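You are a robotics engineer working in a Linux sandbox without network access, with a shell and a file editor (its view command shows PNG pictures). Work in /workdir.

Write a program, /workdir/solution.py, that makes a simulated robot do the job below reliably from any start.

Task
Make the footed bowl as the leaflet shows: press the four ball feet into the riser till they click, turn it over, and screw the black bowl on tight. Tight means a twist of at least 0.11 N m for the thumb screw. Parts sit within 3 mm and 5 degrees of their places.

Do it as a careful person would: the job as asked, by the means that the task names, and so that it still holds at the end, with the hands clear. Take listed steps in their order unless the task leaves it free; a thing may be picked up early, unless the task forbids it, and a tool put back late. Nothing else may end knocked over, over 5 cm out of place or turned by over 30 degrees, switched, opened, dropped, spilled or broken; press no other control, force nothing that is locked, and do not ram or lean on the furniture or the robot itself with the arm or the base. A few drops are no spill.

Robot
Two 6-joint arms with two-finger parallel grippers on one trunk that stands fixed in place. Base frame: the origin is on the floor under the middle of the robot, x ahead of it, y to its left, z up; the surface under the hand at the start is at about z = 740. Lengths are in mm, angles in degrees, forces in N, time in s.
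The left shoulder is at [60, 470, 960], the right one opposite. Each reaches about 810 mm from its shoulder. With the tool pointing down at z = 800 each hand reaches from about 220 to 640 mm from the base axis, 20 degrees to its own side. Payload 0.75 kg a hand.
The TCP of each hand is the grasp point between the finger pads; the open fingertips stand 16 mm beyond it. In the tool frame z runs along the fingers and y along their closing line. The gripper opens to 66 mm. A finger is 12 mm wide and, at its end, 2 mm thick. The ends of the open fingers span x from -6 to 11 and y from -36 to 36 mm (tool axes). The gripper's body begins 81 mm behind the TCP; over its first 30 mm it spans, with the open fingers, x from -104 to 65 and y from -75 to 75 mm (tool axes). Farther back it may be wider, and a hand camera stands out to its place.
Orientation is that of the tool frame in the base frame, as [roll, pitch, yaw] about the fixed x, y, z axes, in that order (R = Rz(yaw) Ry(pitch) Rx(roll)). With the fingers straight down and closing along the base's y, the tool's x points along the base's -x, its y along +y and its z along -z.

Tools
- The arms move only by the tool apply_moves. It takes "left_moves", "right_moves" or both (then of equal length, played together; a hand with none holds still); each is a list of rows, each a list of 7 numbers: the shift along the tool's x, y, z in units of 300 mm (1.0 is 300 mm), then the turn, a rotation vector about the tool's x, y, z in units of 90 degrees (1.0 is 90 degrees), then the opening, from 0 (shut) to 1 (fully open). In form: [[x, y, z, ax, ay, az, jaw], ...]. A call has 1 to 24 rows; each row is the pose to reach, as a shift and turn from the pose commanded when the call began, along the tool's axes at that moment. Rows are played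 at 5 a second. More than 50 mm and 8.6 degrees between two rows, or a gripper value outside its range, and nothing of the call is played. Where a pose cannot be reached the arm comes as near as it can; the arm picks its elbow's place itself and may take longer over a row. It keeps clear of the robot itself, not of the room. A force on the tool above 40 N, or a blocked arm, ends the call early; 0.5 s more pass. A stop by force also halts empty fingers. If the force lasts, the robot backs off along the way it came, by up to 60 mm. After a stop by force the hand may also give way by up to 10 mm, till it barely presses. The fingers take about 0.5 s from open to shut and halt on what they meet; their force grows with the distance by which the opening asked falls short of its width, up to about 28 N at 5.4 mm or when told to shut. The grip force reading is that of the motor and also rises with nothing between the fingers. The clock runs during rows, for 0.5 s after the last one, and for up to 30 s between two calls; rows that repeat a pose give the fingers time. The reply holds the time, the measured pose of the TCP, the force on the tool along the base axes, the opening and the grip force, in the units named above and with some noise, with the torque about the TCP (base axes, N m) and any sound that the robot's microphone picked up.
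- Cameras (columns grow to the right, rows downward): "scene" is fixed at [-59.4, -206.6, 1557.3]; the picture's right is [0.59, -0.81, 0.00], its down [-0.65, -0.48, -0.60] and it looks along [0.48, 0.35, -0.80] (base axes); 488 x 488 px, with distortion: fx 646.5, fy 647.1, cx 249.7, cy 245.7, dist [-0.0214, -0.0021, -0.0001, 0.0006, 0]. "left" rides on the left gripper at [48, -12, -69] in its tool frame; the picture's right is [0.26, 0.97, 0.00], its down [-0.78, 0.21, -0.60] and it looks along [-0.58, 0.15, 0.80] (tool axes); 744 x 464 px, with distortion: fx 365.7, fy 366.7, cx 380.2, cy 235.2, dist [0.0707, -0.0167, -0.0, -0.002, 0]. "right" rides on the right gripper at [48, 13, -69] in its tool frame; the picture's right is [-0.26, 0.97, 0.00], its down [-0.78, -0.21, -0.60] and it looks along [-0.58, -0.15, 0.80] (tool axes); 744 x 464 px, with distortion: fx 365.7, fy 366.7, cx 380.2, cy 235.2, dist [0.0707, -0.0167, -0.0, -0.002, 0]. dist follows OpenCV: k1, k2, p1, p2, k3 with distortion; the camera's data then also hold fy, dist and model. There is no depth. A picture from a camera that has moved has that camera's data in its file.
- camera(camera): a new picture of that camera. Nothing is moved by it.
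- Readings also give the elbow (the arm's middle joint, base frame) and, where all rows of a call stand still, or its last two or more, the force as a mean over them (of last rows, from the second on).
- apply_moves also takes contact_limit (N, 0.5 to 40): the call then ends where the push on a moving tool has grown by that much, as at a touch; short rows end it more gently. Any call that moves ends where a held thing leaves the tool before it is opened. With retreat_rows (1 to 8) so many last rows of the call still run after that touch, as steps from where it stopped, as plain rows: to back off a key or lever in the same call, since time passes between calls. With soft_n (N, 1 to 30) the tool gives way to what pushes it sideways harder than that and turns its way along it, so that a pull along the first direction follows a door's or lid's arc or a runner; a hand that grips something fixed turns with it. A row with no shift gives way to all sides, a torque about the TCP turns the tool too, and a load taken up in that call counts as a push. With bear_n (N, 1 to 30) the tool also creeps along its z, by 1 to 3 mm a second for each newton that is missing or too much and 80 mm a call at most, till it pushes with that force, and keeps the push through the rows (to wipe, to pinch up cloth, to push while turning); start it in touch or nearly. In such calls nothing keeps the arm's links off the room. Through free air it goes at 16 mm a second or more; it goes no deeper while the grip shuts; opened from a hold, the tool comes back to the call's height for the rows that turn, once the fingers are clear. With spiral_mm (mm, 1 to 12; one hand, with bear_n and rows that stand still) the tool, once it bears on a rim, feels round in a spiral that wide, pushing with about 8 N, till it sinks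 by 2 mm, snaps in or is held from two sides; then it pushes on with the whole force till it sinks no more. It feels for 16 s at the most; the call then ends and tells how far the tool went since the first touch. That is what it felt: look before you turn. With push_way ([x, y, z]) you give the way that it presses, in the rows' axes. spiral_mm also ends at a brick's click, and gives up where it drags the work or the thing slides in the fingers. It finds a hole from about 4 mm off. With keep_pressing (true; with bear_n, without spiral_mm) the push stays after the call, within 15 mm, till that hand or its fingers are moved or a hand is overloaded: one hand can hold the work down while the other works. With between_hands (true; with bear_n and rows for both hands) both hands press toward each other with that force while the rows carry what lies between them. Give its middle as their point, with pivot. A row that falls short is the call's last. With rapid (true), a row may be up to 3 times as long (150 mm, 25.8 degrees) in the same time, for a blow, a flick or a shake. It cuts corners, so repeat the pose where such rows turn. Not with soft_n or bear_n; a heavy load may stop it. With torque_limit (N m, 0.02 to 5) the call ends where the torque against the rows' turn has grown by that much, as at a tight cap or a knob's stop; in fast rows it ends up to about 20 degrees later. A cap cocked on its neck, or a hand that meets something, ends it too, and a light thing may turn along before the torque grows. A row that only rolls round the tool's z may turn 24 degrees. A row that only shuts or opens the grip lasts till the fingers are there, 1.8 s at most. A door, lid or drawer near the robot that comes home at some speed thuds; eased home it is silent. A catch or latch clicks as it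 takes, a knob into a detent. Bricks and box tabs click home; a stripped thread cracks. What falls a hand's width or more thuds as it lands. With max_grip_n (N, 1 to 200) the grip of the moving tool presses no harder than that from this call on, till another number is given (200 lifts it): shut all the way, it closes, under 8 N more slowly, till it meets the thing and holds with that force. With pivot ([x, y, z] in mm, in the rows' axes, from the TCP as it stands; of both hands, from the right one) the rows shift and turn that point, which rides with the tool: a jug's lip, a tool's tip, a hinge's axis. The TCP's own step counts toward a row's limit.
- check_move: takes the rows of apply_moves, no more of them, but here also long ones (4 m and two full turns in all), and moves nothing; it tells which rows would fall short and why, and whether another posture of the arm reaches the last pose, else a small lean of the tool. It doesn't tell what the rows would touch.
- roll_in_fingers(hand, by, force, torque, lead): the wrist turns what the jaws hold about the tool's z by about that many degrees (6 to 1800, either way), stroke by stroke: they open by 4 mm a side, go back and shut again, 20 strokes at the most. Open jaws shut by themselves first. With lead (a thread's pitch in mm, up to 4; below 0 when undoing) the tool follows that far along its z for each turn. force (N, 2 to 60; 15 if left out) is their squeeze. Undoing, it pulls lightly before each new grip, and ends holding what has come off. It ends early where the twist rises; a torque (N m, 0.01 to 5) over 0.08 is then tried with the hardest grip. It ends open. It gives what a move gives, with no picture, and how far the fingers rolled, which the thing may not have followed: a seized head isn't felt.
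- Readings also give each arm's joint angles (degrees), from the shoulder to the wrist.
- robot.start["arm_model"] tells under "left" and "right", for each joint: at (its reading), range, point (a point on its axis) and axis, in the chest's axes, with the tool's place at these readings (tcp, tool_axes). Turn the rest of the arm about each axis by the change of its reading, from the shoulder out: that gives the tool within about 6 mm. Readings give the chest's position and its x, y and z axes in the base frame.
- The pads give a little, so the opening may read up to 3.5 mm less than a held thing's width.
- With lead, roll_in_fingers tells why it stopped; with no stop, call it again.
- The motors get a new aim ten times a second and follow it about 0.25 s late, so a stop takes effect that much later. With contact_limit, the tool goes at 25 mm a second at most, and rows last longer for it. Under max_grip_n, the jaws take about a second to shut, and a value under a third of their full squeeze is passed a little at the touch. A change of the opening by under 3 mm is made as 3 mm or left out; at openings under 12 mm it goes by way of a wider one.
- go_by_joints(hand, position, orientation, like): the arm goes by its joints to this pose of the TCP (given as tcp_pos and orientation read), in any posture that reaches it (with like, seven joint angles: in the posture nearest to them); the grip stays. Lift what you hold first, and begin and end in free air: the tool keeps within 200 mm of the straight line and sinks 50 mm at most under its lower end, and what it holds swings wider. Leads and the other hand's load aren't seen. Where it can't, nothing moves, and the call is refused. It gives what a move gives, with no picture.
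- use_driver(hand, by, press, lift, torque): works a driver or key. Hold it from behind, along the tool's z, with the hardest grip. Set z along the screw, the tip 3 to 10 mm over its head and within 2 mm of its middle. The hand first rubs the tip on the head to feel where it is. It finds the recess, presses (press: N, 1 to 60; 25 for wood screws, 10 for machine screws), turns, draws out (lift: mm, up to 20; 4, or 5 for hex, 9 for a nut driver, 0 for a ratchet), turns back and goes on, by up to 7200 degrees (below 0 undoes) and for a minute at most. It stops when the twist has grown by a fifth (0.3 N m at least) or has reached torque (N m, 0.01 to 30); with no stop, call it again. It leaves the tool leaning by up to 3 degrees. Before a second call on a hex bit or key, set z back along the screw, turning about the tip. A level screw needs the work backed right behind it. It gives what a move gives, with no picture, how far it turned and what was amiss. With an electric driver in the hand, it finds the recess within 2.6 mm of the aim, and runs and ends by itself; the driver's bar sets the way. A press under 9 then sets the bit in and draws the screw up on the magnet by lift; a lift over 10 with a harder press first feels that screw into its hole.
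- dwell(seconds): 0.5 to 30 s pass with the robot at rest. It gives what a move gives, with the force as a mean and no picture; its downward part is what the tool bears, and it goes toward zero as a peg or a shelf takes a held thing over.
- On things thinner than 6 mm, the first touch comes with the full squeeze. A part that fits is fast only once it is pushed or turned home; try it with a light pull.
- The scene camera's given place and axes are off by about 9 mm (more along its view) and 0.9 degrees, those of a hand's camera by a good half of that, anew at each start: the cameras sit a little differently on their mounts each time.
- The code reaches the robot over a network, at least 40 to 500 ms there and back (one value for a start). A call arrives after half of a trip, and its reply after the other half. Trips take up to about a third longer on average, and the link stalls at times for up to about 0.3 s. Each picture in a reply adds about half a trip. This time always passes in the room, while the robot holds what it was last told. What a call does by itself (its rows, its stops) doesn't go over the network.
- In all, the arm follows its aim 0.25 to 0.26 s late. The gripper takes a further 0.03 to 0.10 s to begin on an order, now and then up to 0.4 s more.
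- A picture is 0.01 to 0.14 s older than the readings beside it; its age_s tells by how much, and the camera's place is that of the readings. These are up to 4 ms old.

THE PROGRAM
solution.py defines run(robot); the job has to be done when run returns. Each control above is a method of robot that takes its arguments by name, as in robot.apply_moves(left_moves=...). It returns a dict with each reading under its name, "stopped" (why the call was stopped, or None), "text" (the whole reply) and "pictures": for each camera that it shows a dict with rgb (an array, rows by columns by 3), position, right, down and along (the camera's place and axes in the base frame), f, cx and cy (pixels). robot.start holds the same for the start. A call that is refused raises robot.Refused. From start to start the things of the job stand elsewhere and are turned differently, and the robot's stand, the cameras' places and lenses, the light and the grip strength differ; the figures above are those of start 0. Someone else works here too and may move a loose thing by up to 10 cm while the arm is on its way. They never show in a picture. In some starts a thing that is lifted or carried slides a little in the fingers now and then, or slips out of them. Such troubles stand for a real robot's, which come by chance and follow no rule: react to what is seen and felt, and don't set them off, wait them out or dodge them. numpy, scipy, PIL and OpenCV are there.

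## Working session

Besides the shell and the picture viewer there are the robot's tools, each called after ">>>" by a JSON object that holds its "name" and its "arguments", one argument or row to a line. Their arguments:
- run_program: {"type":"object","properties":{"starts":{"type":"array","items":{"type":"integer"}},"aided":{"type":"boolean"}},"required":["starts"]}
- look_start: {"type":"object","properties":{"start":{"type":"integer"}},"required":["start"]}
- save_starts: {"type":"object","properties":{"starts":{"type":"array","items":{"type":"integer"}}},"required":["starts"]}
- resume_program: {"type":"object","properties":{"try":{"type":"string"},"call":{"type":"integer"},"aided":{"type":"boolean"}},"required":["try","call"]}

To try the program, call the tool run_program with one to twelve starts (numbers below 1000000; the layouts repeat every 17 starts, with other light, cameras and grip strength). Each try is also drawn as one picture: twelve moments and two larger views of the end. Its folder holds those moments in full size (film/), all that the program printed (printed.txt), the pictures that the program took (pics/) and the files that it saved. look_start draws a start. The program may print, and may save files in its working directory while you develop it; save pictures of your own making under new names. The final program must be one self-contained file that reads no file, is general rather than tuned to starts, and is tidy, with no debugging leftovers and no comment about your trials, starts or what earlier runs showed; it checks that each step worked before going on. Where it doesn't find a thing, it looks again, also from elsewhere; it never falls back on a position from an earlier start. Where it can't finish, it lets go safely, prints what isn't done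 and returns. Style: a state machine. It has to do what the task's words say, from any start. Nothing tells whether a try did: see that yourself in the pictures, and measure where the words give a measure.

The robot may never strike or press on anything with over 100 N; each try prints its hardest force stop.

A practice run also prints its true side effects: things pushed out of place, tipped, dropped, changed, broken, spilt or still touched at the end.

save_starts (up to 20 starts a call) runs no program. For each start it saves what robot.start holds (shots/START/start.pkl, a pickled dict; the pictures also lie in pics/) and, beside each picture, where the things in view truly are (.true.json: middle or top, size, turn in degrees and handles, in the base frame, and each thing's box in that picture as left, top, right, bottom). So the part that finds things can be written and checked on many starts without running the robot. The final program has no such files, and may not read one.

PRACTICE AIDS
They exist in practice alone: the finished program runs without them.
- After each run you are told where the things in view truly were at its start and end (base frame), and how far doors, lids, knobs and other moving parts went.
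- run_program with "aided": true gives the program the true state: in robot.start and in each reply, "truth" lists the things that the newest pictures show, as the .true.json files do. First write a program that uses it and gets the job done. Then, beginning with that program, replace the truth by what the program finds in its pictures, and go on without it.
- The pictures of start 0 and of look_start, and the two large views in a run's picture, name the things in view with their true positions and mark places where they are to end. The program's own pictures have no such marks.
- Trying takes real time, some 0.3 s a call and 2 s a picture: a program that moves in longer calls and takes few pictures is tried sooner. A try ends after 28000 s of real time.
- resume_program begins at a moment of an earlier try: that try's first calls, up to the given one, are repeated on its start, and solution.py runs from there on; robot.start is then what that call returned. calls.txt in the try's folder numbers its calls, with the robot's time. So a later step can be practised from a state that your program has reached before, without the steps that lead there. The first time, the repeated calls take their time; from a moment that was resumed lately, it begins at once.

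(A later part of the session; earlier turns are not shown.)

```bash
cd /workdir; cat parts/50_room.py parts/30_things.py
```

```text
# ---------------------------------------------------------------------- room

FINGER_BALLS = np.array([[1, 1, 13.5, 2.5], [6.5, 1, 13.5, 2.5], [-2, 2.5, 3, 3.5], [7, 2.5, 3, 3.5],
                         [-7, 5, -10, 5], [10, 5, -10, 5], [-12, 9, -25, 8], [14, 9, -25, 8], [1, 14, -25, 8],
                         [-14, 14, -45, 12], [16, 14, -45, 12], [-14, 14, -60, 12], [16, 14, -60, 12]])
BODY_BALLS = np.array([[x, y, -81, 13] for x in (-19, 19) for y in np.linspace(-64, 64, 7)]
                      + [[54, y, z, 9] for y in (-17, 0, 17) for z in (-75, -90)]
                      + [[x, y, z, 10] for x in (-107, -88, -69) for y in (-19, 0, 19) for z in (-99, -121)]
                      + [[0, 0, z, 42] for z in (-125, -160, -200)])


class Room:
    """What stands on the table, for keeping clear of it."""

    CELL, CORNER, SHAPE = 2.5, np.array([100.0, -520.0]), (260, 470)
    MAT_WIDTH, LEAFLET_LEAN, LEAFLET_TOP, CLUTTER_TOP = 535.0, 36.0, 1020.0, 768.0
    STAND_FRONT, STAND_TOP, OUTSIDE_TOP = 190.0, 840.0, 810.0

    def __init__(self):
        rows, cols = np.indices(self.SHAPE)
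        self.cells = np.dstack([self.CORNER[0] + self.CELL * rows, self.CORNER[1] + self.CELL * cols,
                                np.full(self.SHAPE, MAT_Z)])
        self.bare, self.shown = np.zeros(self.SHAPE, bool), np.zeros(self.SHAPE, bool)
        self.mat_near, self.mat_middle, self.leaflet_foot = 200.0, 150.0, 540.0
        self.to_clutter = np.zeros(self.SHAPE)
        self.things = {}

    def cells_in(self, views):
        """The cells that some pictures show, and those of them that one shows as bare mat."""
        shown, bare = np.zeros(self.SHAPE, bool), np.zeros(self.SHAPE, bool)
        for view in views:
            pixels = view.project(self.cells)
            here = view.shows(pixels) & (length(self.cells - view.pos) < 2.2 * (view.pos[2] - MAT_Z))
            shown |= here
            bare |= here & (sample(mat_mask(view).astype(np.float32), pixels) > 0.5)
        return shown, bare

    def take_in(self, views):
        shown, bare = self.cells_in(views)
        self.shown |= shown
        self.bare |= bare
        self.update()

    def offset_of(self, views):
        """The shift by whole squares of the grid that lays the edges in these pictures on those seen before."""
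        def edges(shown, bare):
            inner = ndimage.binary_erosion(shown, iterations=4)
            return np.array(np.gradient(ndimage.gaussian_filter(bare.astype(float), 1.2))) * inner

        old, new = edges(self.shown, self.bare), edges(*self.cells_in(views))

        def match(squares):
            moved = np.roll(new, np.multiply(squares, round(GRID_PITCH / self.CELL)), (1, 2))
            return np.prod(np.maximum(np.sum(old * moved, (1, 2)), 1))

        print("match", sorted((-int(match((i, j))), i, j) for i in range(-4, 5) for j in range(-4, 5))[:3])  #dev
        second, best = sorted(((i, j) for i in range(-4, 5) for j in range(-4, 5)), key=match)[-2:]
        return GRID_PITCH * np.array(best) if match(best) > 1.6 * match(second) else None

    def find_mat(self):
        """Place the mat, and the leaflet that stands on it, by the largest patch of cells seen bare."""
        patches = ndimage.label(self.bare)[0]
        mat = patches == np.bincount(patches.ravel(), self.bare.ravel()).argmax()
        xs, ys = self.cells[:, 0, 0], self.cells[0, :, 1]
        window = np.ones(round(self.MAT_WIDTH / self.CELL))
        middle = ys[np.convolve(np.minimum(mat.sum(0), 40), window, "same").argmax()]
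        wide = xs[mat[:, np.abs(ys - middle) < 180].sum(1) > 30]
        if not 100 < len(wide) < 200:
            raise Setback("the mat was not made out")
        self.mat_near, self.mat_middle, self.leaflet_foot = wide[0], middle, wide[-1] + self.CELL
        self.update()

    def update(self):
        clutter = (self.inside_mat(self.cells) > 8) & ~ndimage.binary_closing(self.bare)
        self.to_clutter = ndimage.distance_transform_edt(~clutter) * self.CELL

    def clear_round(self, point, radius):
        self.bare |= span(self.cells, point) < radius
        self.update()

    def inside_mat(self, points):
        """How far points lie inside the mat's near and side edges."""
        return np.minimum(points[..., 0] - self.mat_near, self.MAT_WIDTH / 2 - np.abs(points[..., 1] - self.mat_middle))

    def to_leaflet(self, points):
        x, y, z = np.moveaxis(points, -1, 0)
        lean = np.radians(self.LEAFLET_LEAN)
        face = (self.leaflet_foot - x) * np.cos(lean) + (z - MAT_Z) * np.sin(lean)
        return np.maximum.reduce([face, np.abs(y - self.mat_middle) - 220, z - self.LEAFLET_TOP])

    def to_bowl(self, points):
        """The distance of points from the bowl's wall; for points under the table, as seen from above."""
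        if "bowl" not in self.things:
            return np.full(points.shape[:-1], np.inf)
        rim, radius, top = self.things["bowl"]
        out, z = span(points, rim), points[..., 2]
        wall = np.abs(np.hypot(out, 1.2 * np.maximum(2 * rim[2] - top - z, 0)) - radius + 6) - 6
        return np.where(z < TABLE_Z, out - radius, np.maximum(wall, z - top))

    def hides(self, eye, point):
        """Whether the leaflet or the bowl stands between an eye and a thing's middle."""
        line = np.linspace(eye, point + 15 * unit(eye - point), 50)
        return min(self.to_leaflet(line).min(), self.to_bowl(line).min() - 3) < 0

    def within_work(self, points):
        near = np.minimum(*(span(points, shoulder) for shoulder in SHOULDER.values()))
        return ((points[..., 0] > self.STAND_FRONT) & (np.abs(points[..., 1]) < 520) & (near < 700)
                & (self.to_leaflet(points) > 5))

    def floor(self, point):
        """The height of what a small thing at this place rests on."""
        for name, reach, depth in (("bowl", 45, BOWL_FLOOR), ("riser", RISER_R, 0)):
            if name in self.things and span(point, self.things[name][0]) < reach:
                return self.things[name][0][2] - depth
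        return MAT_Z if self.inside_mat(point) > -6 else TABLE_Z

    def to_things(self, points, skip=()):
        """The distance of points from everything that stands on the table."""
        index = np.clip(((points[..., :2] - self.CORNER) / self.CELL).round().astype(int), 0, np.array(self.SHAPE) - 1)
        z = points[..., 2]
        gaps = [self.to_leaflet(points) - 6,
                np.maximum(self.MAT_WIDTH / 2 + 150 - np.abs(points[..., 1] - self.mat_middle), z - self.OUTSIDE_TOP),
                np.maximum(self.to_clutter[index[..., 0], index[..., 1]] - 2, z - self.CLUTTER_TOP)]
        for name, (centre, radius, top) in self.things.items():
            if name not in skip:
                gaps.append(self.to_bowl(points) if name == "bowl" else np.maximum(span(points, centre) - radius, z - top))
        return np.minimum.reduce(gaps)

    def gap(self, arm, q, opening=None, skip=(), load=None):
        """The least distance of the hand, and of balls that stand for its load, from the room."""
        tcp, axes = arm.cal.tool(q)
        finger = FINGER_BALLS + [0, (arm.width if opening is None else opening) / 2, 0, 0]
        balls = np.vstack([finger, finger * [1, -1, 1, 1], BODY_BALLS] + ([] if load is None else [load]))
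        points = tcp + balls[:, :3] @ axes.T
        floor = points[:, 2] - np.where(self.inside_mat(points) > -5, MAT_Z, TABLE_Z)
        floor += np.where(balls[:, 3] < 4, 2 * (floor - balls[:, 3]), 0)     # fingertips may work close to it
        rotation, shift = arm.cal.frame(arm.cal.x)
        stand = np.maximum((points - shift) @ rotation[:, 0] - self.STAND_FRONT, points[:, 2] - self.STAND_TOP)
        return (np.minimum.reduce([self.to_things(points, skip), floor, stand]) - balls[:, 3]).min()


def strain(q):
    """A cost for postures near a joint's limit, the stretched arm or the straight wrist."""
    margin = np.minimum(q - JOINT_LOW, JOINT_HIGH - q)
    return np.sum(np.maximum(1 - margin / 15, 0) ** 2) * 4 + 6 * max(1 - abs(q[4]) / 25, 0) ** 2


def line_path(arm, start, *poses):
    """Joint angles along straight ways from a posture through (TCP, axes) poses, or None."""
    path = [start]
    for tcp, axes in poses:
        p, r = arm.cal.tool(path[-1])
        twist = turn_of(axes @ r.T)
        parts = int(max(length(tcp - p) / 12, length(twist) / 4)) + 1
        for share in np.arange(1, parts + 1) / parts:
            options = arm.cal.postures(p + share * (tcp - p), turn(share * twist) @ r, JOINT_RESERVE)
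            q = min(options, key=lambda o: np.abs(o - path[-1]).max(), default=None)
            if q is None or np.abs(q - path[-1]).max() > 30:
                return None
            path.append(q)
    return path[1:]


def free_path(room, arm, start, goal, **hand):
    """A way through joint space from one posture to another that keeps clear of the room, or None."""
    def raised(q, up):
        tcp, axes = arm.cal.tool(q)
        return [q] + (up and line_path(arm, q, (tcp + up * UP, axes)) or [])

    ends = room.gap(arm, start, **hand), room.gap(arm, goal, **hand)
    best, widest = None, min(*ends, 8.0) - 2
    for up, rise, fold in ((0, 0, 0), (0, 8, 0), (0, 16, 4), (50, 0, 0), (0, 25, 10), (50, 16, 4), (0, 35, 15),
                           (110, 0, 0), (110, 16, 4), (50, 35, 15), (0, 50, 20), (110, 50, 20)):
        out, back = raised(start, up), raised(goal, up)[::-1]
        lifted = np.clip(np.array([out[-1], back[0]]) + [0, -rise, fold, 0, 0, 0], JOINT_LOW + 1, JOINT_HIGH - 1)
        corners = [*out, *lifted, *back]
        path = np.vstack([np.linspace(a, b, int(np.abs((b - a) * [1, 1, 1, 0.5, 0.5, 0.5]).max() / 1.5) + 2)[1:]
                          for a, b in zip(corners, corners[1:])])
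        excused = np.minimum(*(gap - 2 + 1.5 * np.abs(path - q).max(1) for gap, q in zip(ends, (start, goal))))
        gaps = np.array([room.gap(arm, q, **hand) for q in path])
        narrowest = gaps[gaps < excused].min(initial=35.0)
        if narrowest > widest:
            best, widest = list(path), narrowest
        if widest >= 35:
            break
    return best


@dataclass
class Reach:
    """The tool's axes at a piece of work, and the posture from which the way in to it is free."""
    cost: float
    axes: np.ndarray
    standoff: np.ndarray
    gap: float


def best_reach(room, arm, point, grip_at, choices, rise=0.0, back=0.0, margin=8.0, **hand):
    """The best of (tool axes, cost) choices for bringing a point of the tool to a place, or None.

    The way in comes along the tool's z for `back` mm, then straight down for `rise` mm.
    """
    now, options = arm.q, []
    for axes, cost in choices:
        tcp = point - axes @ grip_at
        options += [(cost + strain(q) + np.abs(q - now).max() / 400, q, tcp, axes)
                    for q in arm.cal.postures(tcp, axes)]
    best = None
    for cost, q, tcp, axes in sorted(options, key=lambda o: o[0]):
        if best and cost >= best.cost:
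            break
        gap = room.gap(arm, q, **hand)
        cost += 3 * max(1 - gap / margin, 0) ** 2
        if gap < 0 or (best and cost >= best.cost):
            continue
        way_out = line_path(arm, q, (tcp + rise * UP, axes), (tcp + rise * UP - back * axes[:, 2], axes))
        if way_out and min(room.gap(arm, w, **hand) for w in way_out) > min(gap, 5) - 1:
            cost += strain(way_out[-1]) / 2
            if not best or cost < best.cost:
                best = Reach(cost, axes, way_out[-1], gap)
    return best


# ---------------------------------------------------------------------- feet

def goldness(rgb):
    """About 0.5 on a ball, 0.15 or less on the mat and on wood."""
    green, blue = rgb[..., 1], rgb[..., 2]
    return (green - blue) / (green + blue + 12)


def tint(rgb):
    """How far a colour is from the pale one of a pin: near 0 on it, 0.4 on the mat or a ball."""
    red, green = rgb[..., 0], rgb[..., 1]
    return np.abs(goldness(rgb)) + 2 * np.maximum(green - red, 0) / (green + red + 12) + 0.4 * np.exp(-red / 45)


def gold_spots(view):
    """The middle pixels and radii of the round golden patches in a picture."""
    gold = ndimage.binary_fill_holes((goldness(view.soft) > 0.3) & (view.soft[..., 1] > 30) & ~view.fingers)
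    depth = cv2.distanceTransform(gold.astype(np.uint8), cv2.DIST_L2, 5)
    spots = []
    while depth.max() > 5 and len(spots) < 30:
        row, col = np.unravel_index(depth.argmax(), depth.shape)
        spots.append((np.array([col, row], float), float(depth[row, col])))
        cv2.circle(depth, (int(col), int(row)), int(1.7 * spots[-1][1]), 0, -1)
    return spots


def ball_outline(view, centre, count=48):
    ray = centre - view.pos
    sine = BALL_R / length(ray)
    return view.project(centre + BALL_R * (np.sqrt(1 - sine ** 2) * ring(ray, count) - sine * unit(ray)))


def fit_ball(view, guess, slack=5.0):
    """A ball's middle from its outline, within about `slack` mm of a guess, or None."""
    gold = goldness(view.soft)
    outline, scale = ball_outline(view, guess), view.pixels_per_mm(guess)
    normals = unit(outline - outline.mean(0))
    steps = np.arange(-slack * scale, slack * scale + 1, max(scale / 2, 1))
    shifts = np.stack(np.meshgrid(steps, steps), -1).reshape(-1, 1, 2)
    rim = max(1.5 * scale, 2) * normals
    drop = np.clip(sample(gold, outline + shifts - rim) - sample(gold, outline + shifts + rim), -0.2, 0.25)
    pixel = view.project(guess) + shifts[drop.mean(1).argmax(), 0]
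    centre = view.pos + view.rays(pixel) * length(guess - view.pos)
    for image, reach in ((gold, 2.5 * scale + 2), (gold, scale + 2), (view.light[..., 2], 2.5)):
        outline = ball_outline(view, centre)
        edges, size = seek_edges(-image if image is gold else image, outline, normals, reach)
        usable = view.shows(edges + 2 * normals) & (size > (0.015 if image is gold else 0.7))
        usable &= sample(gold, edges - rim) > sample(gold, edges + rim) + 0.08
        if usable.sum() < 16:
            return None
        fit = least_squares(lambda c: np.sum((ball_outline(view, c) - edges) * normals, 1)[usable],
                            centre, loss="cauchy", f_scale=0.5)
        centre = fit.x
    agree = normals[usable][np.abs(fit.fun) < 1.0]
    return centre if len(agree) >= 16 and length(agree.mean(0)) < 0.65 else None


def has_ball(view, centre):
    return bool(np.median(goldness(sample(view.soft, view.project(centre + 8 * ring(centre - view.pos, 16))))) > 0.3)


def pin_scores(view, centre, ways, edge, pale):
    """How well the picture shows a pin, pale or in shade, along each way, judged `edge` pixels off its outline."""
    ray = unit(centre + 17 * ways - view.pos)
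    side = unit(np.cross(ways, ray))
    tilt = np.cross(side, ways)
    tilt *= -np.sign(np.sum(ways * ray, 1) * np.sum(tilt * ray, 1))[:, None]
    points, normals = [], []
    for s in (-1, 1):
        for reach in (13.5, 15.5, 17.5, 19.5):
            points.append(reach * ways + s * PIN_R * side)
            normals.append(s * side)
    for a in np.radians([45, 75, 105, 135]):
        points.append((PIN_END - 0.3) * ways + (PIN_R - 0.4) * (np.cos(a) * side + np.sin(a) * tilt))
        normal = unit(np.cross(np.cos(a) * tilt - np.sin(a) * side, ray))
        normals.append(normal * np.sign(np.sum(normal * ways, 1))[:, None])
    points, normals = centre + np.stack(points, 1), np.stack(normals, 1)
    step = normals * edge / view.pixels_per_mm(centre)
    inner, outer = view.project(points - step), view.project(points + step)
    pin, around = sample(view.soft, inner), sample(view.soft, outer)
    if pale:
        contrast = np.log1p(np.maximum(tint(around) - tint(pin), 0) / 0.02) * np.clip((0.3 - tint(pin)) / 0.15, 0, 1)
    else:
        contrast = np.log1p(length(np.log((around + 10) / (pin + 10))) / 0.1) * (pin[..., 0] > 0.9 * pin[..., 1])
    sight = unit(points - view.pos)
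    hidden = ((length(np.cross(sight, centre - view.pos)) < BALL_R + 0.3) & (np.sum((points - centre) * sight, -1) > 0)
              | ~view.shows(inner))
    parts = np.where(hidden, 0.15, contrast).reshape(len(ways), 3, 4).mean(2)
    return np.sqrt(parts).mean(1) ** 2


def find_pin(sights, ways, pale=True, likely=None):
    """The way in which a pin points, from (view, ball's middle) pairs and ways to start from, and its score."""
    for edge, spread in ((None, 7.0), (1.8, 2.5), (1.3, 0.8), (1.3, 0.0)):
        scores = np.mean([np.sqrt(pin_scores(view, centre, ways, edge or max(view.pixels_per_mm(centre), 2), pale))
                          for view, centre in sights], 0) ** 2
        if likely is not None:
            scores /= 1 + (angle_between(ways, likely) / 12) ** 2
        best = ways[scores.argmax()]
        steps = np.radians(spread) * np.linspace(-1.5, 1.5, 11)[:, None]
        u, v = across(best)
        ways = unit(best + (steps * u)[:, None] + steps * v).reshape(-1, 3)
    return best, scores.max()


def resting_ways():
    """The ways in which the pin of a foot on a level surface can point."""
    return np.array([np.sin(np.radians(tilt)) * level(heading) - np.cos(np.radians(tilt)) * UP
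                     for tilt in (66, 81, 92, 110, 125, 140, 155, 168, 179) for heading in np.arange(0, 360, 6.0)])


def gold_things(views, room, known=()):
    """The middles of the golden things besides the known ones; their heights tell feet from the screw."""
    golds = [goldness(view.soft) for view in views]

    def votes(point):
        cast = []
        for view, gold in zip(views, golds):
            spokes = ring(point - view.pos, 12)
            inner, outer = view.project(point + 8 * spokes), view.project(point + 19 * spokes)
            if view.shows(inner).all() and length(point - view.pos) < 480 and not room.hides(view.pos, point):
                cast.append((view.pos, np.clip(sample(gold, inner) - sample(gold, outer), -0.1, 0.25).mean() - 0.1))
        return cast

    def support(guess):
        point, cast = guess
        return sum(vote for eye, vote in cast
                   if all(length(np.cross(unit(point - eye), other - eye)) > 18 for other in found))

    found, guesses = list(known), []
    for view in views:
        for pixel, radius in gold_spots(view):
            for z in (room.floor(view.on_level(pixel, MAT_Z + BALL_R)) + BALL_R, SCREW_TOP - HEAD_H / 2):
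                point = view.on_level(pixel, z)
                if 7 < radius / view.pixels_per_mm(point) < 19 and room.within_work(point):
                    guesses.append((point, votes(point)))
    while guesses and support(best := max(guesses, key=support)) > 0.06:
        found.append(best[0])
    return found[len(known):]
```

```bash
cd /workdir; cat parts/34_bowl.py; cat dev/build.py; cat dev/t.sh; ls dev; ls; cat dev/show.py
```

```text
# ---------------------------------------------------------------------- bowl

def colourfulness(rgb):
    top = rgb.max(-1)
    return (top - rgb.min(-1)) / (top + 30)


def blackness(rgb):
    return np.clip((0.18 - colourfulness(rgb)) / 0.08, 0, 1) * (rgb.max(-1) < 190)


def find_bowl(views, places):
    return find_drum(views, places, blackness, BOWL_R, 0.0, 10)


def turned_points(top, axis, profile, count=96):
    """Points on a round body, given by (radius, depth under its top) pairs, with its axis pointing up."""
    radii, depths = np.array(profile, float).T[:, :, None, None]
    return (top + radii * ring(axis, count) - depths * axis).reshape(-1, 3)


def turned_outline(view, top, axis, shape):
    """Points on the outline of a round body of convex parts in a picture, and the outline's outward normals."""
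    parts = []
    for profile in shape:
        points = turned_points(top, axis, profile)
        hull = cv2.convexHull(view.project(points).astype(np.float32), returnPoints=False).ravel()
        loop = points[np.r_[hull, hull[0]]]
        run = np.r_[0, np.cumsum(length(np.diff(view.project(loop), axis=0)))]
        parts.append(np.array([np.interp(np.linspace(0, run[-1], 80, endpoint=False), run, c) for c in loop.T]).T)
    hulls = [view.project(part).astype(np.float32) for part in parts]
    points, normals = [], []
    for part, hull in zip(parts, hulls):
        normal = unit(np.roll(hull, 1, 0) - np.roll(hull, -1, 0))[:, ::-1] * [1, -1]
        normal *= np.sign(np.sum(normal * (hull - hull.mean(0)), 1))[:, None]
        free = [all(other is hull or cv2.pointPolygonTest(other, pixel.tolist(), True) < -2 for other in hulls)
                for pixel in hull]
        points.append(part[free])
        normals.append(normal[free])
    return np.vstack(points), np.vstack(normals)


def fit_turned(views, top, axis, shape, outside, slack, tilt_slack, more=lambda top, axis: []):
    """Lay a round body's outline on the edges where `outside` rises in the pictures.

    `more` gives further misses of a pose.  Returns the middle of its top, its axis,
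    and the share of its visible outline that agrees.
    """
    images, first = [outside(view) for view in views], (top, axis)
    widest = np.max(slack)
    for reach in (widest, widest / 2, min(widest / 2, 2.0), 1.0):
        marks, visible = [], 0
        for view, image in zip(views, images):
            points, normals = turned_outline(view, top, axis, shape)
            pixels = view.project(points)
            edges, size = seek_edges(image, pixels, normals, reach * view.pixels_per_mm(top) + 1)
            shown = view.shows(edges + 3 * normals) & view.shows(edges - 3 * normals)
            sound = shown & (size > 0.12 * np.percentile(size * shown, 85))
            marks.append((view, points[sound] - top, edges[sound], normals[sound]))
            visible += shown.sum()
        spokes = np.array(across(axis))

        def misses(x):
            rotation = turn(x[3:] @ spokes)
            return np.concatenate([np.sum((view.project(top + x[:3] + arms @ rotation.T) - edges) * normals, 1)
                                   for view, arms, edges, normals in marks]
                                  + [more(top + x[:3], rotation @ axis), (top + x[:3] - first[0]) / slack,
                                     np.degrees(rotation @ axis - first[1]) / tilt_slack])

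        fit = least_squares(misses, np.zeros(5), loss="cauchy", f_scale=0.4 + reach / 4)
        top, axis = top + fit.x[:3], turn(fit.x[3:] @ spokes) @ axis
    return top, axis, np.sum(np.abs(fit.fun[:sum(len(mark[1]) for mark in marks)]) < 1.5) / max(visible, 15)


def off_bowl(view):
    """A picture that rises from the bowl's dark grey to whatever is behind it."""
    return colourfulness(view.soft) + 0.1 * np.log(view.soft.max(2) + 10)


def find_bowl_hole(view, guess, axis, slack):
    """The place of the hole in the bowl's floor, in the plane through a guess, or None."""
    image = np.dstack([np.log(view.soft + 8), 4 * colourfulness(view.soft)])
    spokes = ring(axis, 16)
    for reach, step in ((slack, 0.7), (0.8, 0.2)):
        places = guess + level_grid(np.zeros(3), reach, step)[:, :2] @ np.array(across(axis))
        inner, outer, beyond = (sample(image, view.project(places[:, None] + (BOWL_HOLE_R + by) * spokes))
                                for by in (-0.9, 0.9, 2.7))
        scores = (np.sqrt(length(inner - outer)) - np.sqrt(length(outer - beyond))).mean(1)
        guess = places[scores.argmax()]
    return guess if scores.max() > 0.2 else None


def fit_bowl(views, rim, axis, slack, tilt_slack, **options):
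    """The middle of the bowl's rim, its axis, and how well they fit."""
    return fit_turned(views, rim, axis, [[(BOWL_R, 0)]], off_bowl, slack, tilt_slack, **options)


def fit_held_bowl(view, rim, way):
    """The middle of a held bowl's rim and the way to its floor (tool axes), or None.

    They are sought round their usual values: the bowl may have swung or slid between the pads,
    but hardly across them.  Its hole and both edges of its rim tell how far.
    """
    tcp, axes = view.tool

    def project(points):
        return view.project(tcp + points @ axes.T)

    hole = find_bowl_hole(view, tcp + axes @ (rim + BOWL_FLOOR * way), -axes @ way, 14.0)
    if hole is None:
        return None
    eye, ray = (view.pos - tcp) @ axes, unit(hole - view.pos) @ axes
    spokes = ring(way, 150)
    spokes = spokes[view.inside(project(rim + BOWL_R * spokes), -40) & ((spokes[:, 0] > -0.05) | (spokes[:, 1] > 0.6))]
    best = np.array([length(hole - view.pos) + 5, 0, 0])
    for blur, step, counts in ((2.0, 1.0, (13, 4, 10)), (1.0, 0.4, (4, 4, 4))):
        image = np.log(cv2.GaussianBlur(view.rgb, (0, 0), blur) + 10)
        tries = best + step * np.stack(np.meshgrid(*(np.arange(-n, n + 1) for n in counts)), -1).reshape(-1, 3)
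        turns = Rotation.from_rotvec(np.c_[tries[:, 1:], np.zeros(len(tries))], degrees=True).as_matrix()
        ways, arms = turns @ way, np.einsum("nij,kj->nki", turns, spokes)
        rims = eye + tries[:, :1] * ray - BOWL_FLOOR * ways
        crosswise = (rims - rim + BOWL_H / 2 * (ways - way))[:, 1]
        scores = -(crosswise / 1.5) ** 2 - (tries[:, 1] / 2) ** 2 - (tries[:, 2] / 5) ** 2
        for radius in (BOWL_R, BOWL_R - BOWL_WALL):
            points = rims[:, None] + radius * arms
            pixels = project(points)
            side = blur * unit(project(points + np.cross(ways[:, None], arms)) - pixels)[..., ::-1] * [1, -1]
            contrast, shown = length(sample(image, pixels + side) - sample(image, pixels - side)), view.inside(pixels)
            scores += 15 * np.sum(np.log1p(contrast / 0.05) * shown, 1) / shown.sum(1).clip(20)
        best = tries[scores.argmax()]
    return rims[scores.argmax()], ways[scores.argmax()]


# --------------------------------------------------------------------- screw

def brassiness(rgb):
    """About 0.4 on the screw, whether it looks golden or glares."""
    glare = np.clip((rgb[..., :2].min(-1) - 205) / 35, 0, 1)
    return np.maximum(np.minimum(goldness(rgb), 0.45), 0.35 * glare)


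def has_head(views, middle):
    """Whether the pictures show something golden or bright where the middle of the screw's head should be."""
    colours = np.array([sample(view.soft, view.project(middle + 7 * ring(middle - view.pos, 16))) for view in views])
    return bool(np.median(colours[..., 0] / 255 + 2 * goldness(colours), 1).mean() > 0.7)


def fit_screw(views, poses, slack, tilt_slack, standing=False):
    """The middle of the top of the screw's head and its axis, from the best of some guesses at them, or None."""
    shape, least = (SCREW_SHAPE[:2], 0.58) if standing else (SCREW_SHAPE, 0.68)
    fits = [fit_turned(views, top, axis, shape, lambda view: -brassiness(view.soft), slack, tilt_slack)
            for top, axis in poses]
    top, axis, share = max(fits, key=lambda fit: fit[2])
    fit_screw.last = share, has_head(views, top - HEAD_H / 2 * axis)  #dev
    return (top, axis) if share > least and has_head(views, top - HEAD_H / 2 * axis) else None


def find_head(views, top, slack):
    """Roughly the middle of the top of the upright head, at the height of a guess and within `slack` mm of it."""
    return find_drum(views, level_grid(top, slack, 1.5), brassiness, HEAD_R, HEAD_H, 3)[0]


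def find_screw(views, top, floor, slack):
    """The screw's top and axis, or None; it stands with its top near the given one, or lies on the floor there."""
    middle = find_head(views, at_height(top, floor + HEAD_R + HEAD_H / 2), slack) - HEAD_H / 2 * UP
    lying = [(middle + HEAD_H / 2 * axis, axis) for axis in ring(UP, 12)]
    return fit_screw(views, [(find_head(views, top, slack), UP), *lying, (at_height(middle, floor), -UP)], 6.0, 10.0)
import glob,sys,re
src=''.join(open(f).read() for f in sorted(glob.glob('/workdir/parts/*.py'))).rstrip()+'\n'
open('/workdir/dev/core.py','w').write(src)
if len(sys.argv)>1:
    if sys.argv[1]=='final':
        src=''.join(l for l in src.splitlines(True) if not l.rstrip().endswith('#dev'))
    else:
        src+='\n\n'+open('/workdir/dev/tail.py').read()+'\n'+'\n'.join(sys.argv[2:])+'\n'
    open('/workdir/solution.py','w').write(src)
#!/bin/bash
# usage: t.sh run grep-pattern [head]
grep -E "$2" /workdir/runs/$1/trace.txt | sed -E 's/([0-9]\.[0-9]{2})[0-9]+/\1/g; s/ +/ /g; s/array|np.float64//g; s/\[ /[/g' | cut -c1-${4:-140} | head -${3:-60}
__pycache__
build.py
cam.py
common.py
core.py
ed.py
f1.py
f2.py
f3.py
f4.py
harness.py
kin.py
mont.py
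rig.py
show.py
steps.py
t.sh
t1.py
t2.py
t3.py
tail.py
tr.sh
truecam.py
v1.py
v2.py
v3.py
v4.py
v5.py
__pycache__
dev
parts
pics
runs
shots
solution.py
start0
tmp
import sys; sys.path.insert(0,'/workdir/dev')
from harness import *
import cv2, numpy as np
# usage: show.py cols scale run:tagpart:slice ...
cols,sc=int(sys.argv[1]),float(sys.argv[2]); ims=[]
for a in sys.argv[3:]:
    run,tag,*sl=a.split(':'); vs=views(run,lambda k:tag in k["tag"])
    if sl: vs=vs[slice(*[int(x) if x else None for x in sl])] if len(sl)>1 else [vs[int(x)] for x in sl[0].split(',')]
    for v in vs:
        im=np.ascontiguousarray(v.rgb.astype(np.uint8)); cv2.putText(im,'%s #%d %s'%(run[4:],v.info['n'],v.tag),(5,455),0,.7,(255,0,255),2); ims.append(im)
sheet('/workdir/tmp/a.png',ims,cols,sc)
```

```bash
cd /workdir; cat dev/tail.py | head -120; ls runs | tail -14; ls runs/034_start19 | head -40
```

```text
import sys; sys.path.insert(0,'/workdir/dev')
from harness import Logged, snap, unsnap
import traceback, time, builtins
np.set_printoptions(precision=1,suppress=True,linewidth=200)
RESUME=None; STOP=None; _trace=open('trace.txt','w'); _brief=[]
def print(*a):
    builtins.print(*a,file=_trace,flush=True); s=' '.join(map(str,a))
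    if s.startswith(('Setback','Not done','Traceback','Done','!')): _brief.append(s[-700:] if s.startswith('Trace') else s[:130])
_look=Arm.look
def look(arm):
    v=_look(arm); w=copy.copy(v); w.rgb=v.rgb.astype(np.uint8); del w.soft, w.light
    f=sys._getframe(1); tag=f.f_code.co_name+'<'+f.f_back.f_code.co_name
    arm.robot.note('view',dict(tag=tag,side=arm.side,v=w.__dict__,truth=arm.robot.truth,width=arm.width,n=arm.robot.n,frame=arm.cal.frame(arm.cal.x),fits=(arm.cal.grid_fits,arm.cal.finger_fits))); return v
Arm.look=look
class Halt(Exception): pass
def entering(job,state):
    n=job.robot.n; print('--',state.name,'#%d'%n,'t%.0f'%job.robot.t); snap('%03d_%s.state'%(n,state.name),job,globals())
    if state.name==STOP: raise Halt
def probe(job,arm,tag,names=('round riser',),point=None):
    if job.robot.start.get('truth') is None: return
    arm.look(); p,R=arm.pose()
    print('   .',tag,'#%d'%job.robot.n,p+R@(BALL_GRIP if point is None else point),'F',arm.reading('wrist_force'),'w',arm.width,[(t['centre'],t['tilt'],t['yaw']) for t in job.robot.truth if t['name'] in names])
Job.entering=entering; Job.probe=probe
def run(robot):
    robot=Logged(robot)
    if RESUME:
        job=unsnap('/workdir/runs/'+RESUME+'.state',globals(),robot); robot.n=int(RESUME.split('/')[1].split('_')[0])
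        if 'PATCH' in globals(): PATCH(job)
        first=State[RESUME.split('/')[1].split('_',1)[1]]
        def once(): del job.survey; return first
        if 'EXPERIMENT' not in globals(): job.survey=once
        Job.entering=lambda j,s: None if 'survey' in j.__dict__ else entering(j,s)
    else: job=Job(robot)
    try: EXPERIMENT(job) if 'EXPERIMENT' in globals() else job.run()
    except Halt: pass
    except Exception: print(traceback.format_exc())
    builtins.print('\n'.join(_brief[-6:]))
031_start33
032_start33
033_start12
033_start6
034_start15
034_start16
034_start18
034_start19
034_start21
034_start24
034_start25
034_start27
034_start31
034_start39
000_SURVEY.state
042_CHECK_RISER.state
045_TAKE_FOOT.state
060_LAY_DOWN.state
068_TAKE_FOOT.state
085_FIT_FOOT.state
125_CHECK_RISER.state
127_RECOVER.state
127_SURVEY.state
149_CHECK_RISER.state
153_TAKE_FOOT.state
170_LAY_DOWN.state
177_TAKE_FOOT.state
183_RECOVER.state
183_SURVEY.state
205_CHECK_RISER.state
209_TAKE_FOOT.state
226_LAY_DOWN.state
233_TAKE_FOOT.state
239_RECOVER.state
239_SURVEY.state
260_CHECK_RISER.state
264_TAKE_FOOT.state
280_LAY_DOWN.state
288_TAKE_FOOT.state
293_RECOVER.state
293_SURVEY.state
315_CHECK_RISER.state
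319_TAKE_FOOT.state
323_RECOVER.state
323_SURVEY.state
345_CHECK_RISER.state
349_TAKE_FOOT.state
353_RECOVER.state
353_SURVEY.state
376_CHECK_RISER.state
380_TAKE_FOOT.state
389_RECOVER.state
391_SURVEY.state
414_CHECK_RISER.state
```

```bash
cd /workdir; cat dev/harness.py; sed -n 95,135p runs/034_start19/calls.txt | cut -c1-220
```

```text
import pickle, time
class Logged:
    """wraps the robot, logs every call"""
    def __init__(s,robot):
        s._r=robot; s.start=robot.start; s.Refused=robot.Refused; s.f=open('log.pkl','wb'); s.n=0; s.truth=robot.start.get('truth'); s.t=0
        pickle.dump(('start',{},robot.start),s.f)
    def note(s,kind,obj): pickle.dump(('note:'+kind,obj,None),s.f); s.f.flush()
    def __getattr__(s,name):
        f=getattr(s._r,name)
        def g(**k):
            s.n+=1
            try: r=f(**k)
            except s.Refused as e:
                pickle.dump((name,k,{'refused':str(e)}),s.f); print('REFUSED',name,e); raise
            if r.get('truth'): s.truth=r['truth']
            s.t=r.get('time',s.t)
            pickle.dump((name,k,{a:b for a,b in r.items() if a!='pictures'}),s.f); s.f.flush(); return r
        return g
    def thing(s,n): return [t for t in s.truth if t['name']==n]
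def load(run):
    with open(f'/workdir/runs/{run}/log.pkl','rb') as f:
        while True:
            try: yield pickle.load(f)
            except (EOFError,pickle.UnpicklingError): return
def views(run,keep=lambda k:True):
    import numpy as np, cv2, core, functools
    class V(core.View):
        rgb=functools.cached_property(lambda v:v.raw.astype(np.float32))
        soft=functools.cached_property(lambda v:cv2.GaussianBlur(v.rgb,(0,0),1.0))
        light=functools.cached_property(lambda v:cv2.GaussianBlur(255*(v.rgb/255)**2.2,(0,0),1.0))
    out=[]
    for name,k,r in load(run):
        if name=='note:view' and keep(k):
            v=V.__new__(V); d=k.pop('v'); v.raw=d.pop('rgb'); v.__dict__.update(d)
            v.tag=k['tag']; v.side=k['side']; v.truth=k['truth']; v.info=k; out.append(v)
    return out
def sheet(path,ims,cols,sc=1.0):
    import numpy as np, cv2
    ims=[cv2.resize(np.clip(i if i.ndim==3 else np.dstack([i]*3),0,255).astype(np.uint8),None,fx=sc,fy=sc,interpolation=cv2.INTER_AREA if sc<1 else cv2.INTER_CUBIC) for i in ims]
    h=max(i.shape[0] for i in ims);w=max(i.shape[1] for i in ims)
    ims=[np.pad(i,((0,h-i.shape[0]+1),(0,w-i.shape[1]+1),(0,0))) for i in ims]
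    while len(ims)%cols: ims.append(np.zeros_like(ims[0]))
    cv2.imwrite(path,np.vstack([np.hstack(ims[i:i+cols]) for i in range(0,len(ims),cols)])[...,::-1])
def snap(path,obj,G):
    class P(pickle.Pickler):
        def persistent_id(s,o):
            if isinstance(o,Logged): return ('robot',)
            if isinstance(o,type) and G.get(o.__name__) is o and o.__module__ in('<run_path>','core'): return ('class',o.__name__)
    with open(path,'wb') as f: P(f).dump(obj)
def unsnap(path,G,robot):
    class U(pickle.Unpickler):
        def persistent_load(s,p): return robot if p[0]=='robot' else G[p[1]]
    with open(path,'rb') as f: return U(f).load()
def joint_log(run,side='left',aimed=None):
    """per apply_moves: n, q, command, torque, reply"""
    import numpy as np, core
    from core import Arm, linkage, joints_at, jacobian, turn
    L=list(load(run)); st=L[0][2]
    class R: start=st
    rd=dict(st); a=Arm(R,side,rd); c=a.aimed if aimed is None else aimed; n=0; out=[]
    for name,k,r in L[1:]:
        if name.startswith('note'): continue
        n+=1
        if name!='apply_moves' or side+'_moves' not in k or 'refused' in r: continue
        p,Rm=linkage(side,c)[:2]
        for row in k[side+'_moves']:
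            c=joints_at(side,p+Rm@np.array(row[:3])*300,Rm@turn(np.array(row[3:6])*90),c)
        rd.update(r); q=a.q; J=jacobian(side,q)
        F=np.array(r.get(side+'_mean force',r[side+'_wrist_force'])); M=np.array(r[side+'_moment'])
        tau=np.degrees(J[:3].T@np.array(r[side+'_wrist_force']))/1000+J[3:].T@M
        out.append(dict(n=n,q=q,c=c,tau=tau,sag=a.sag(q),F=F,r=r,k=k))
    return out
def scatter(X,Y,W=None,title='',size=300,line=False):
    import numpy as np, cv2
    X=np.array(X,float);Y=np.array(Y,float); im=np.full((size,size,3),255,np.uint8)
    f=lambda v,A:(v-A.min())/max(np.ptp(A),1e-9)*(size-50)+35
    for A,h in ((X,0),(Y,1)):
        st=10**np.floor(np.log10(max(np.ptp(A),1e-9))); st*=0.2 if np.ptp(A)/st<1.6 else 0.5 if np.ptp(A)/st<4 else 1
        for t in np.arange(np.ceil(A.min()/st),np.floor(A.max()/st)+1)*st:
            p=int(f(t,A))
            if h: cv2.line(im,(30,size-p),(size,size-p),(220,)*3); cv2.putText(im,'%g'%round(t,4),(0,size-p),0,.35,(0,0,0))
            else: cv2.line(im,(p,0),(p,size-25),(220,)*3); cv2.putText(im,'%g'%round(t,4),(p-8,size-10),0,.35,(0,0,0))
    P=[(int(f(x,X)),size-int(f(y,Y))) for x,y in zip(X,Y)]
    for i,p in enumerate(P):
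        w=0 if W is None else W[i]; cv2.circle(im,p,2 if line else 3,(int(255*max(w,0)),int(160*(1-abs(w))),int(255*max(-w,0))),-1)
        if line and i: cv2.line(im,P[i-1],p,(120,)*3)
    cv2.putText(im,title,(40,12),0,.45,(0,0,0)); return im
95 202.0 s apply_moves
96 203.1 s apply_moves
97 204.3 s apply_moves
98 205.4 s apply_moves
99 206.5 s apply_moves
100 207.7 s apply_moves
101 208.8 s apply_moves
102 209.9 s apply_moves
103 211.0 s apply_moves
104 212.2 s apply_moves
105 213.4 s apply_moves
106 214.5 s apply_moves
107 215.6 s apply_moves
108 216.7 s apply_moves
109 218.1 s apply_moves
110 219.2 s apply_moves
111 220.3 s apply_moves
112 221.4 s apply_moves
113 222.6 s apply_moves
114 223.7 s apply_moves
115 224.8 s apply_moves
116 225.9 s apply_moves
117 227.1 s apply_moves
118 228.2 s apply_moves
119 229.3 s apply_moves
120 230.4 s apply_moves
121 231.5 s apply_moves
122 232.7 s apply_moves
123 234.7 s apply_moves
124 236.0 s apply_moves
125 238.5 s apply_moves
126 243.9 s apply_moves
127 244.1 s camera
128 249.6 s apply_moves
129 249.8 s camera
130 252.5 s apply_moves
131 252.7 s camera
132 256.2 s apply_moves
133 256.4 s camera
134 259.9 s apply_moves
135 260.1 s camera
```

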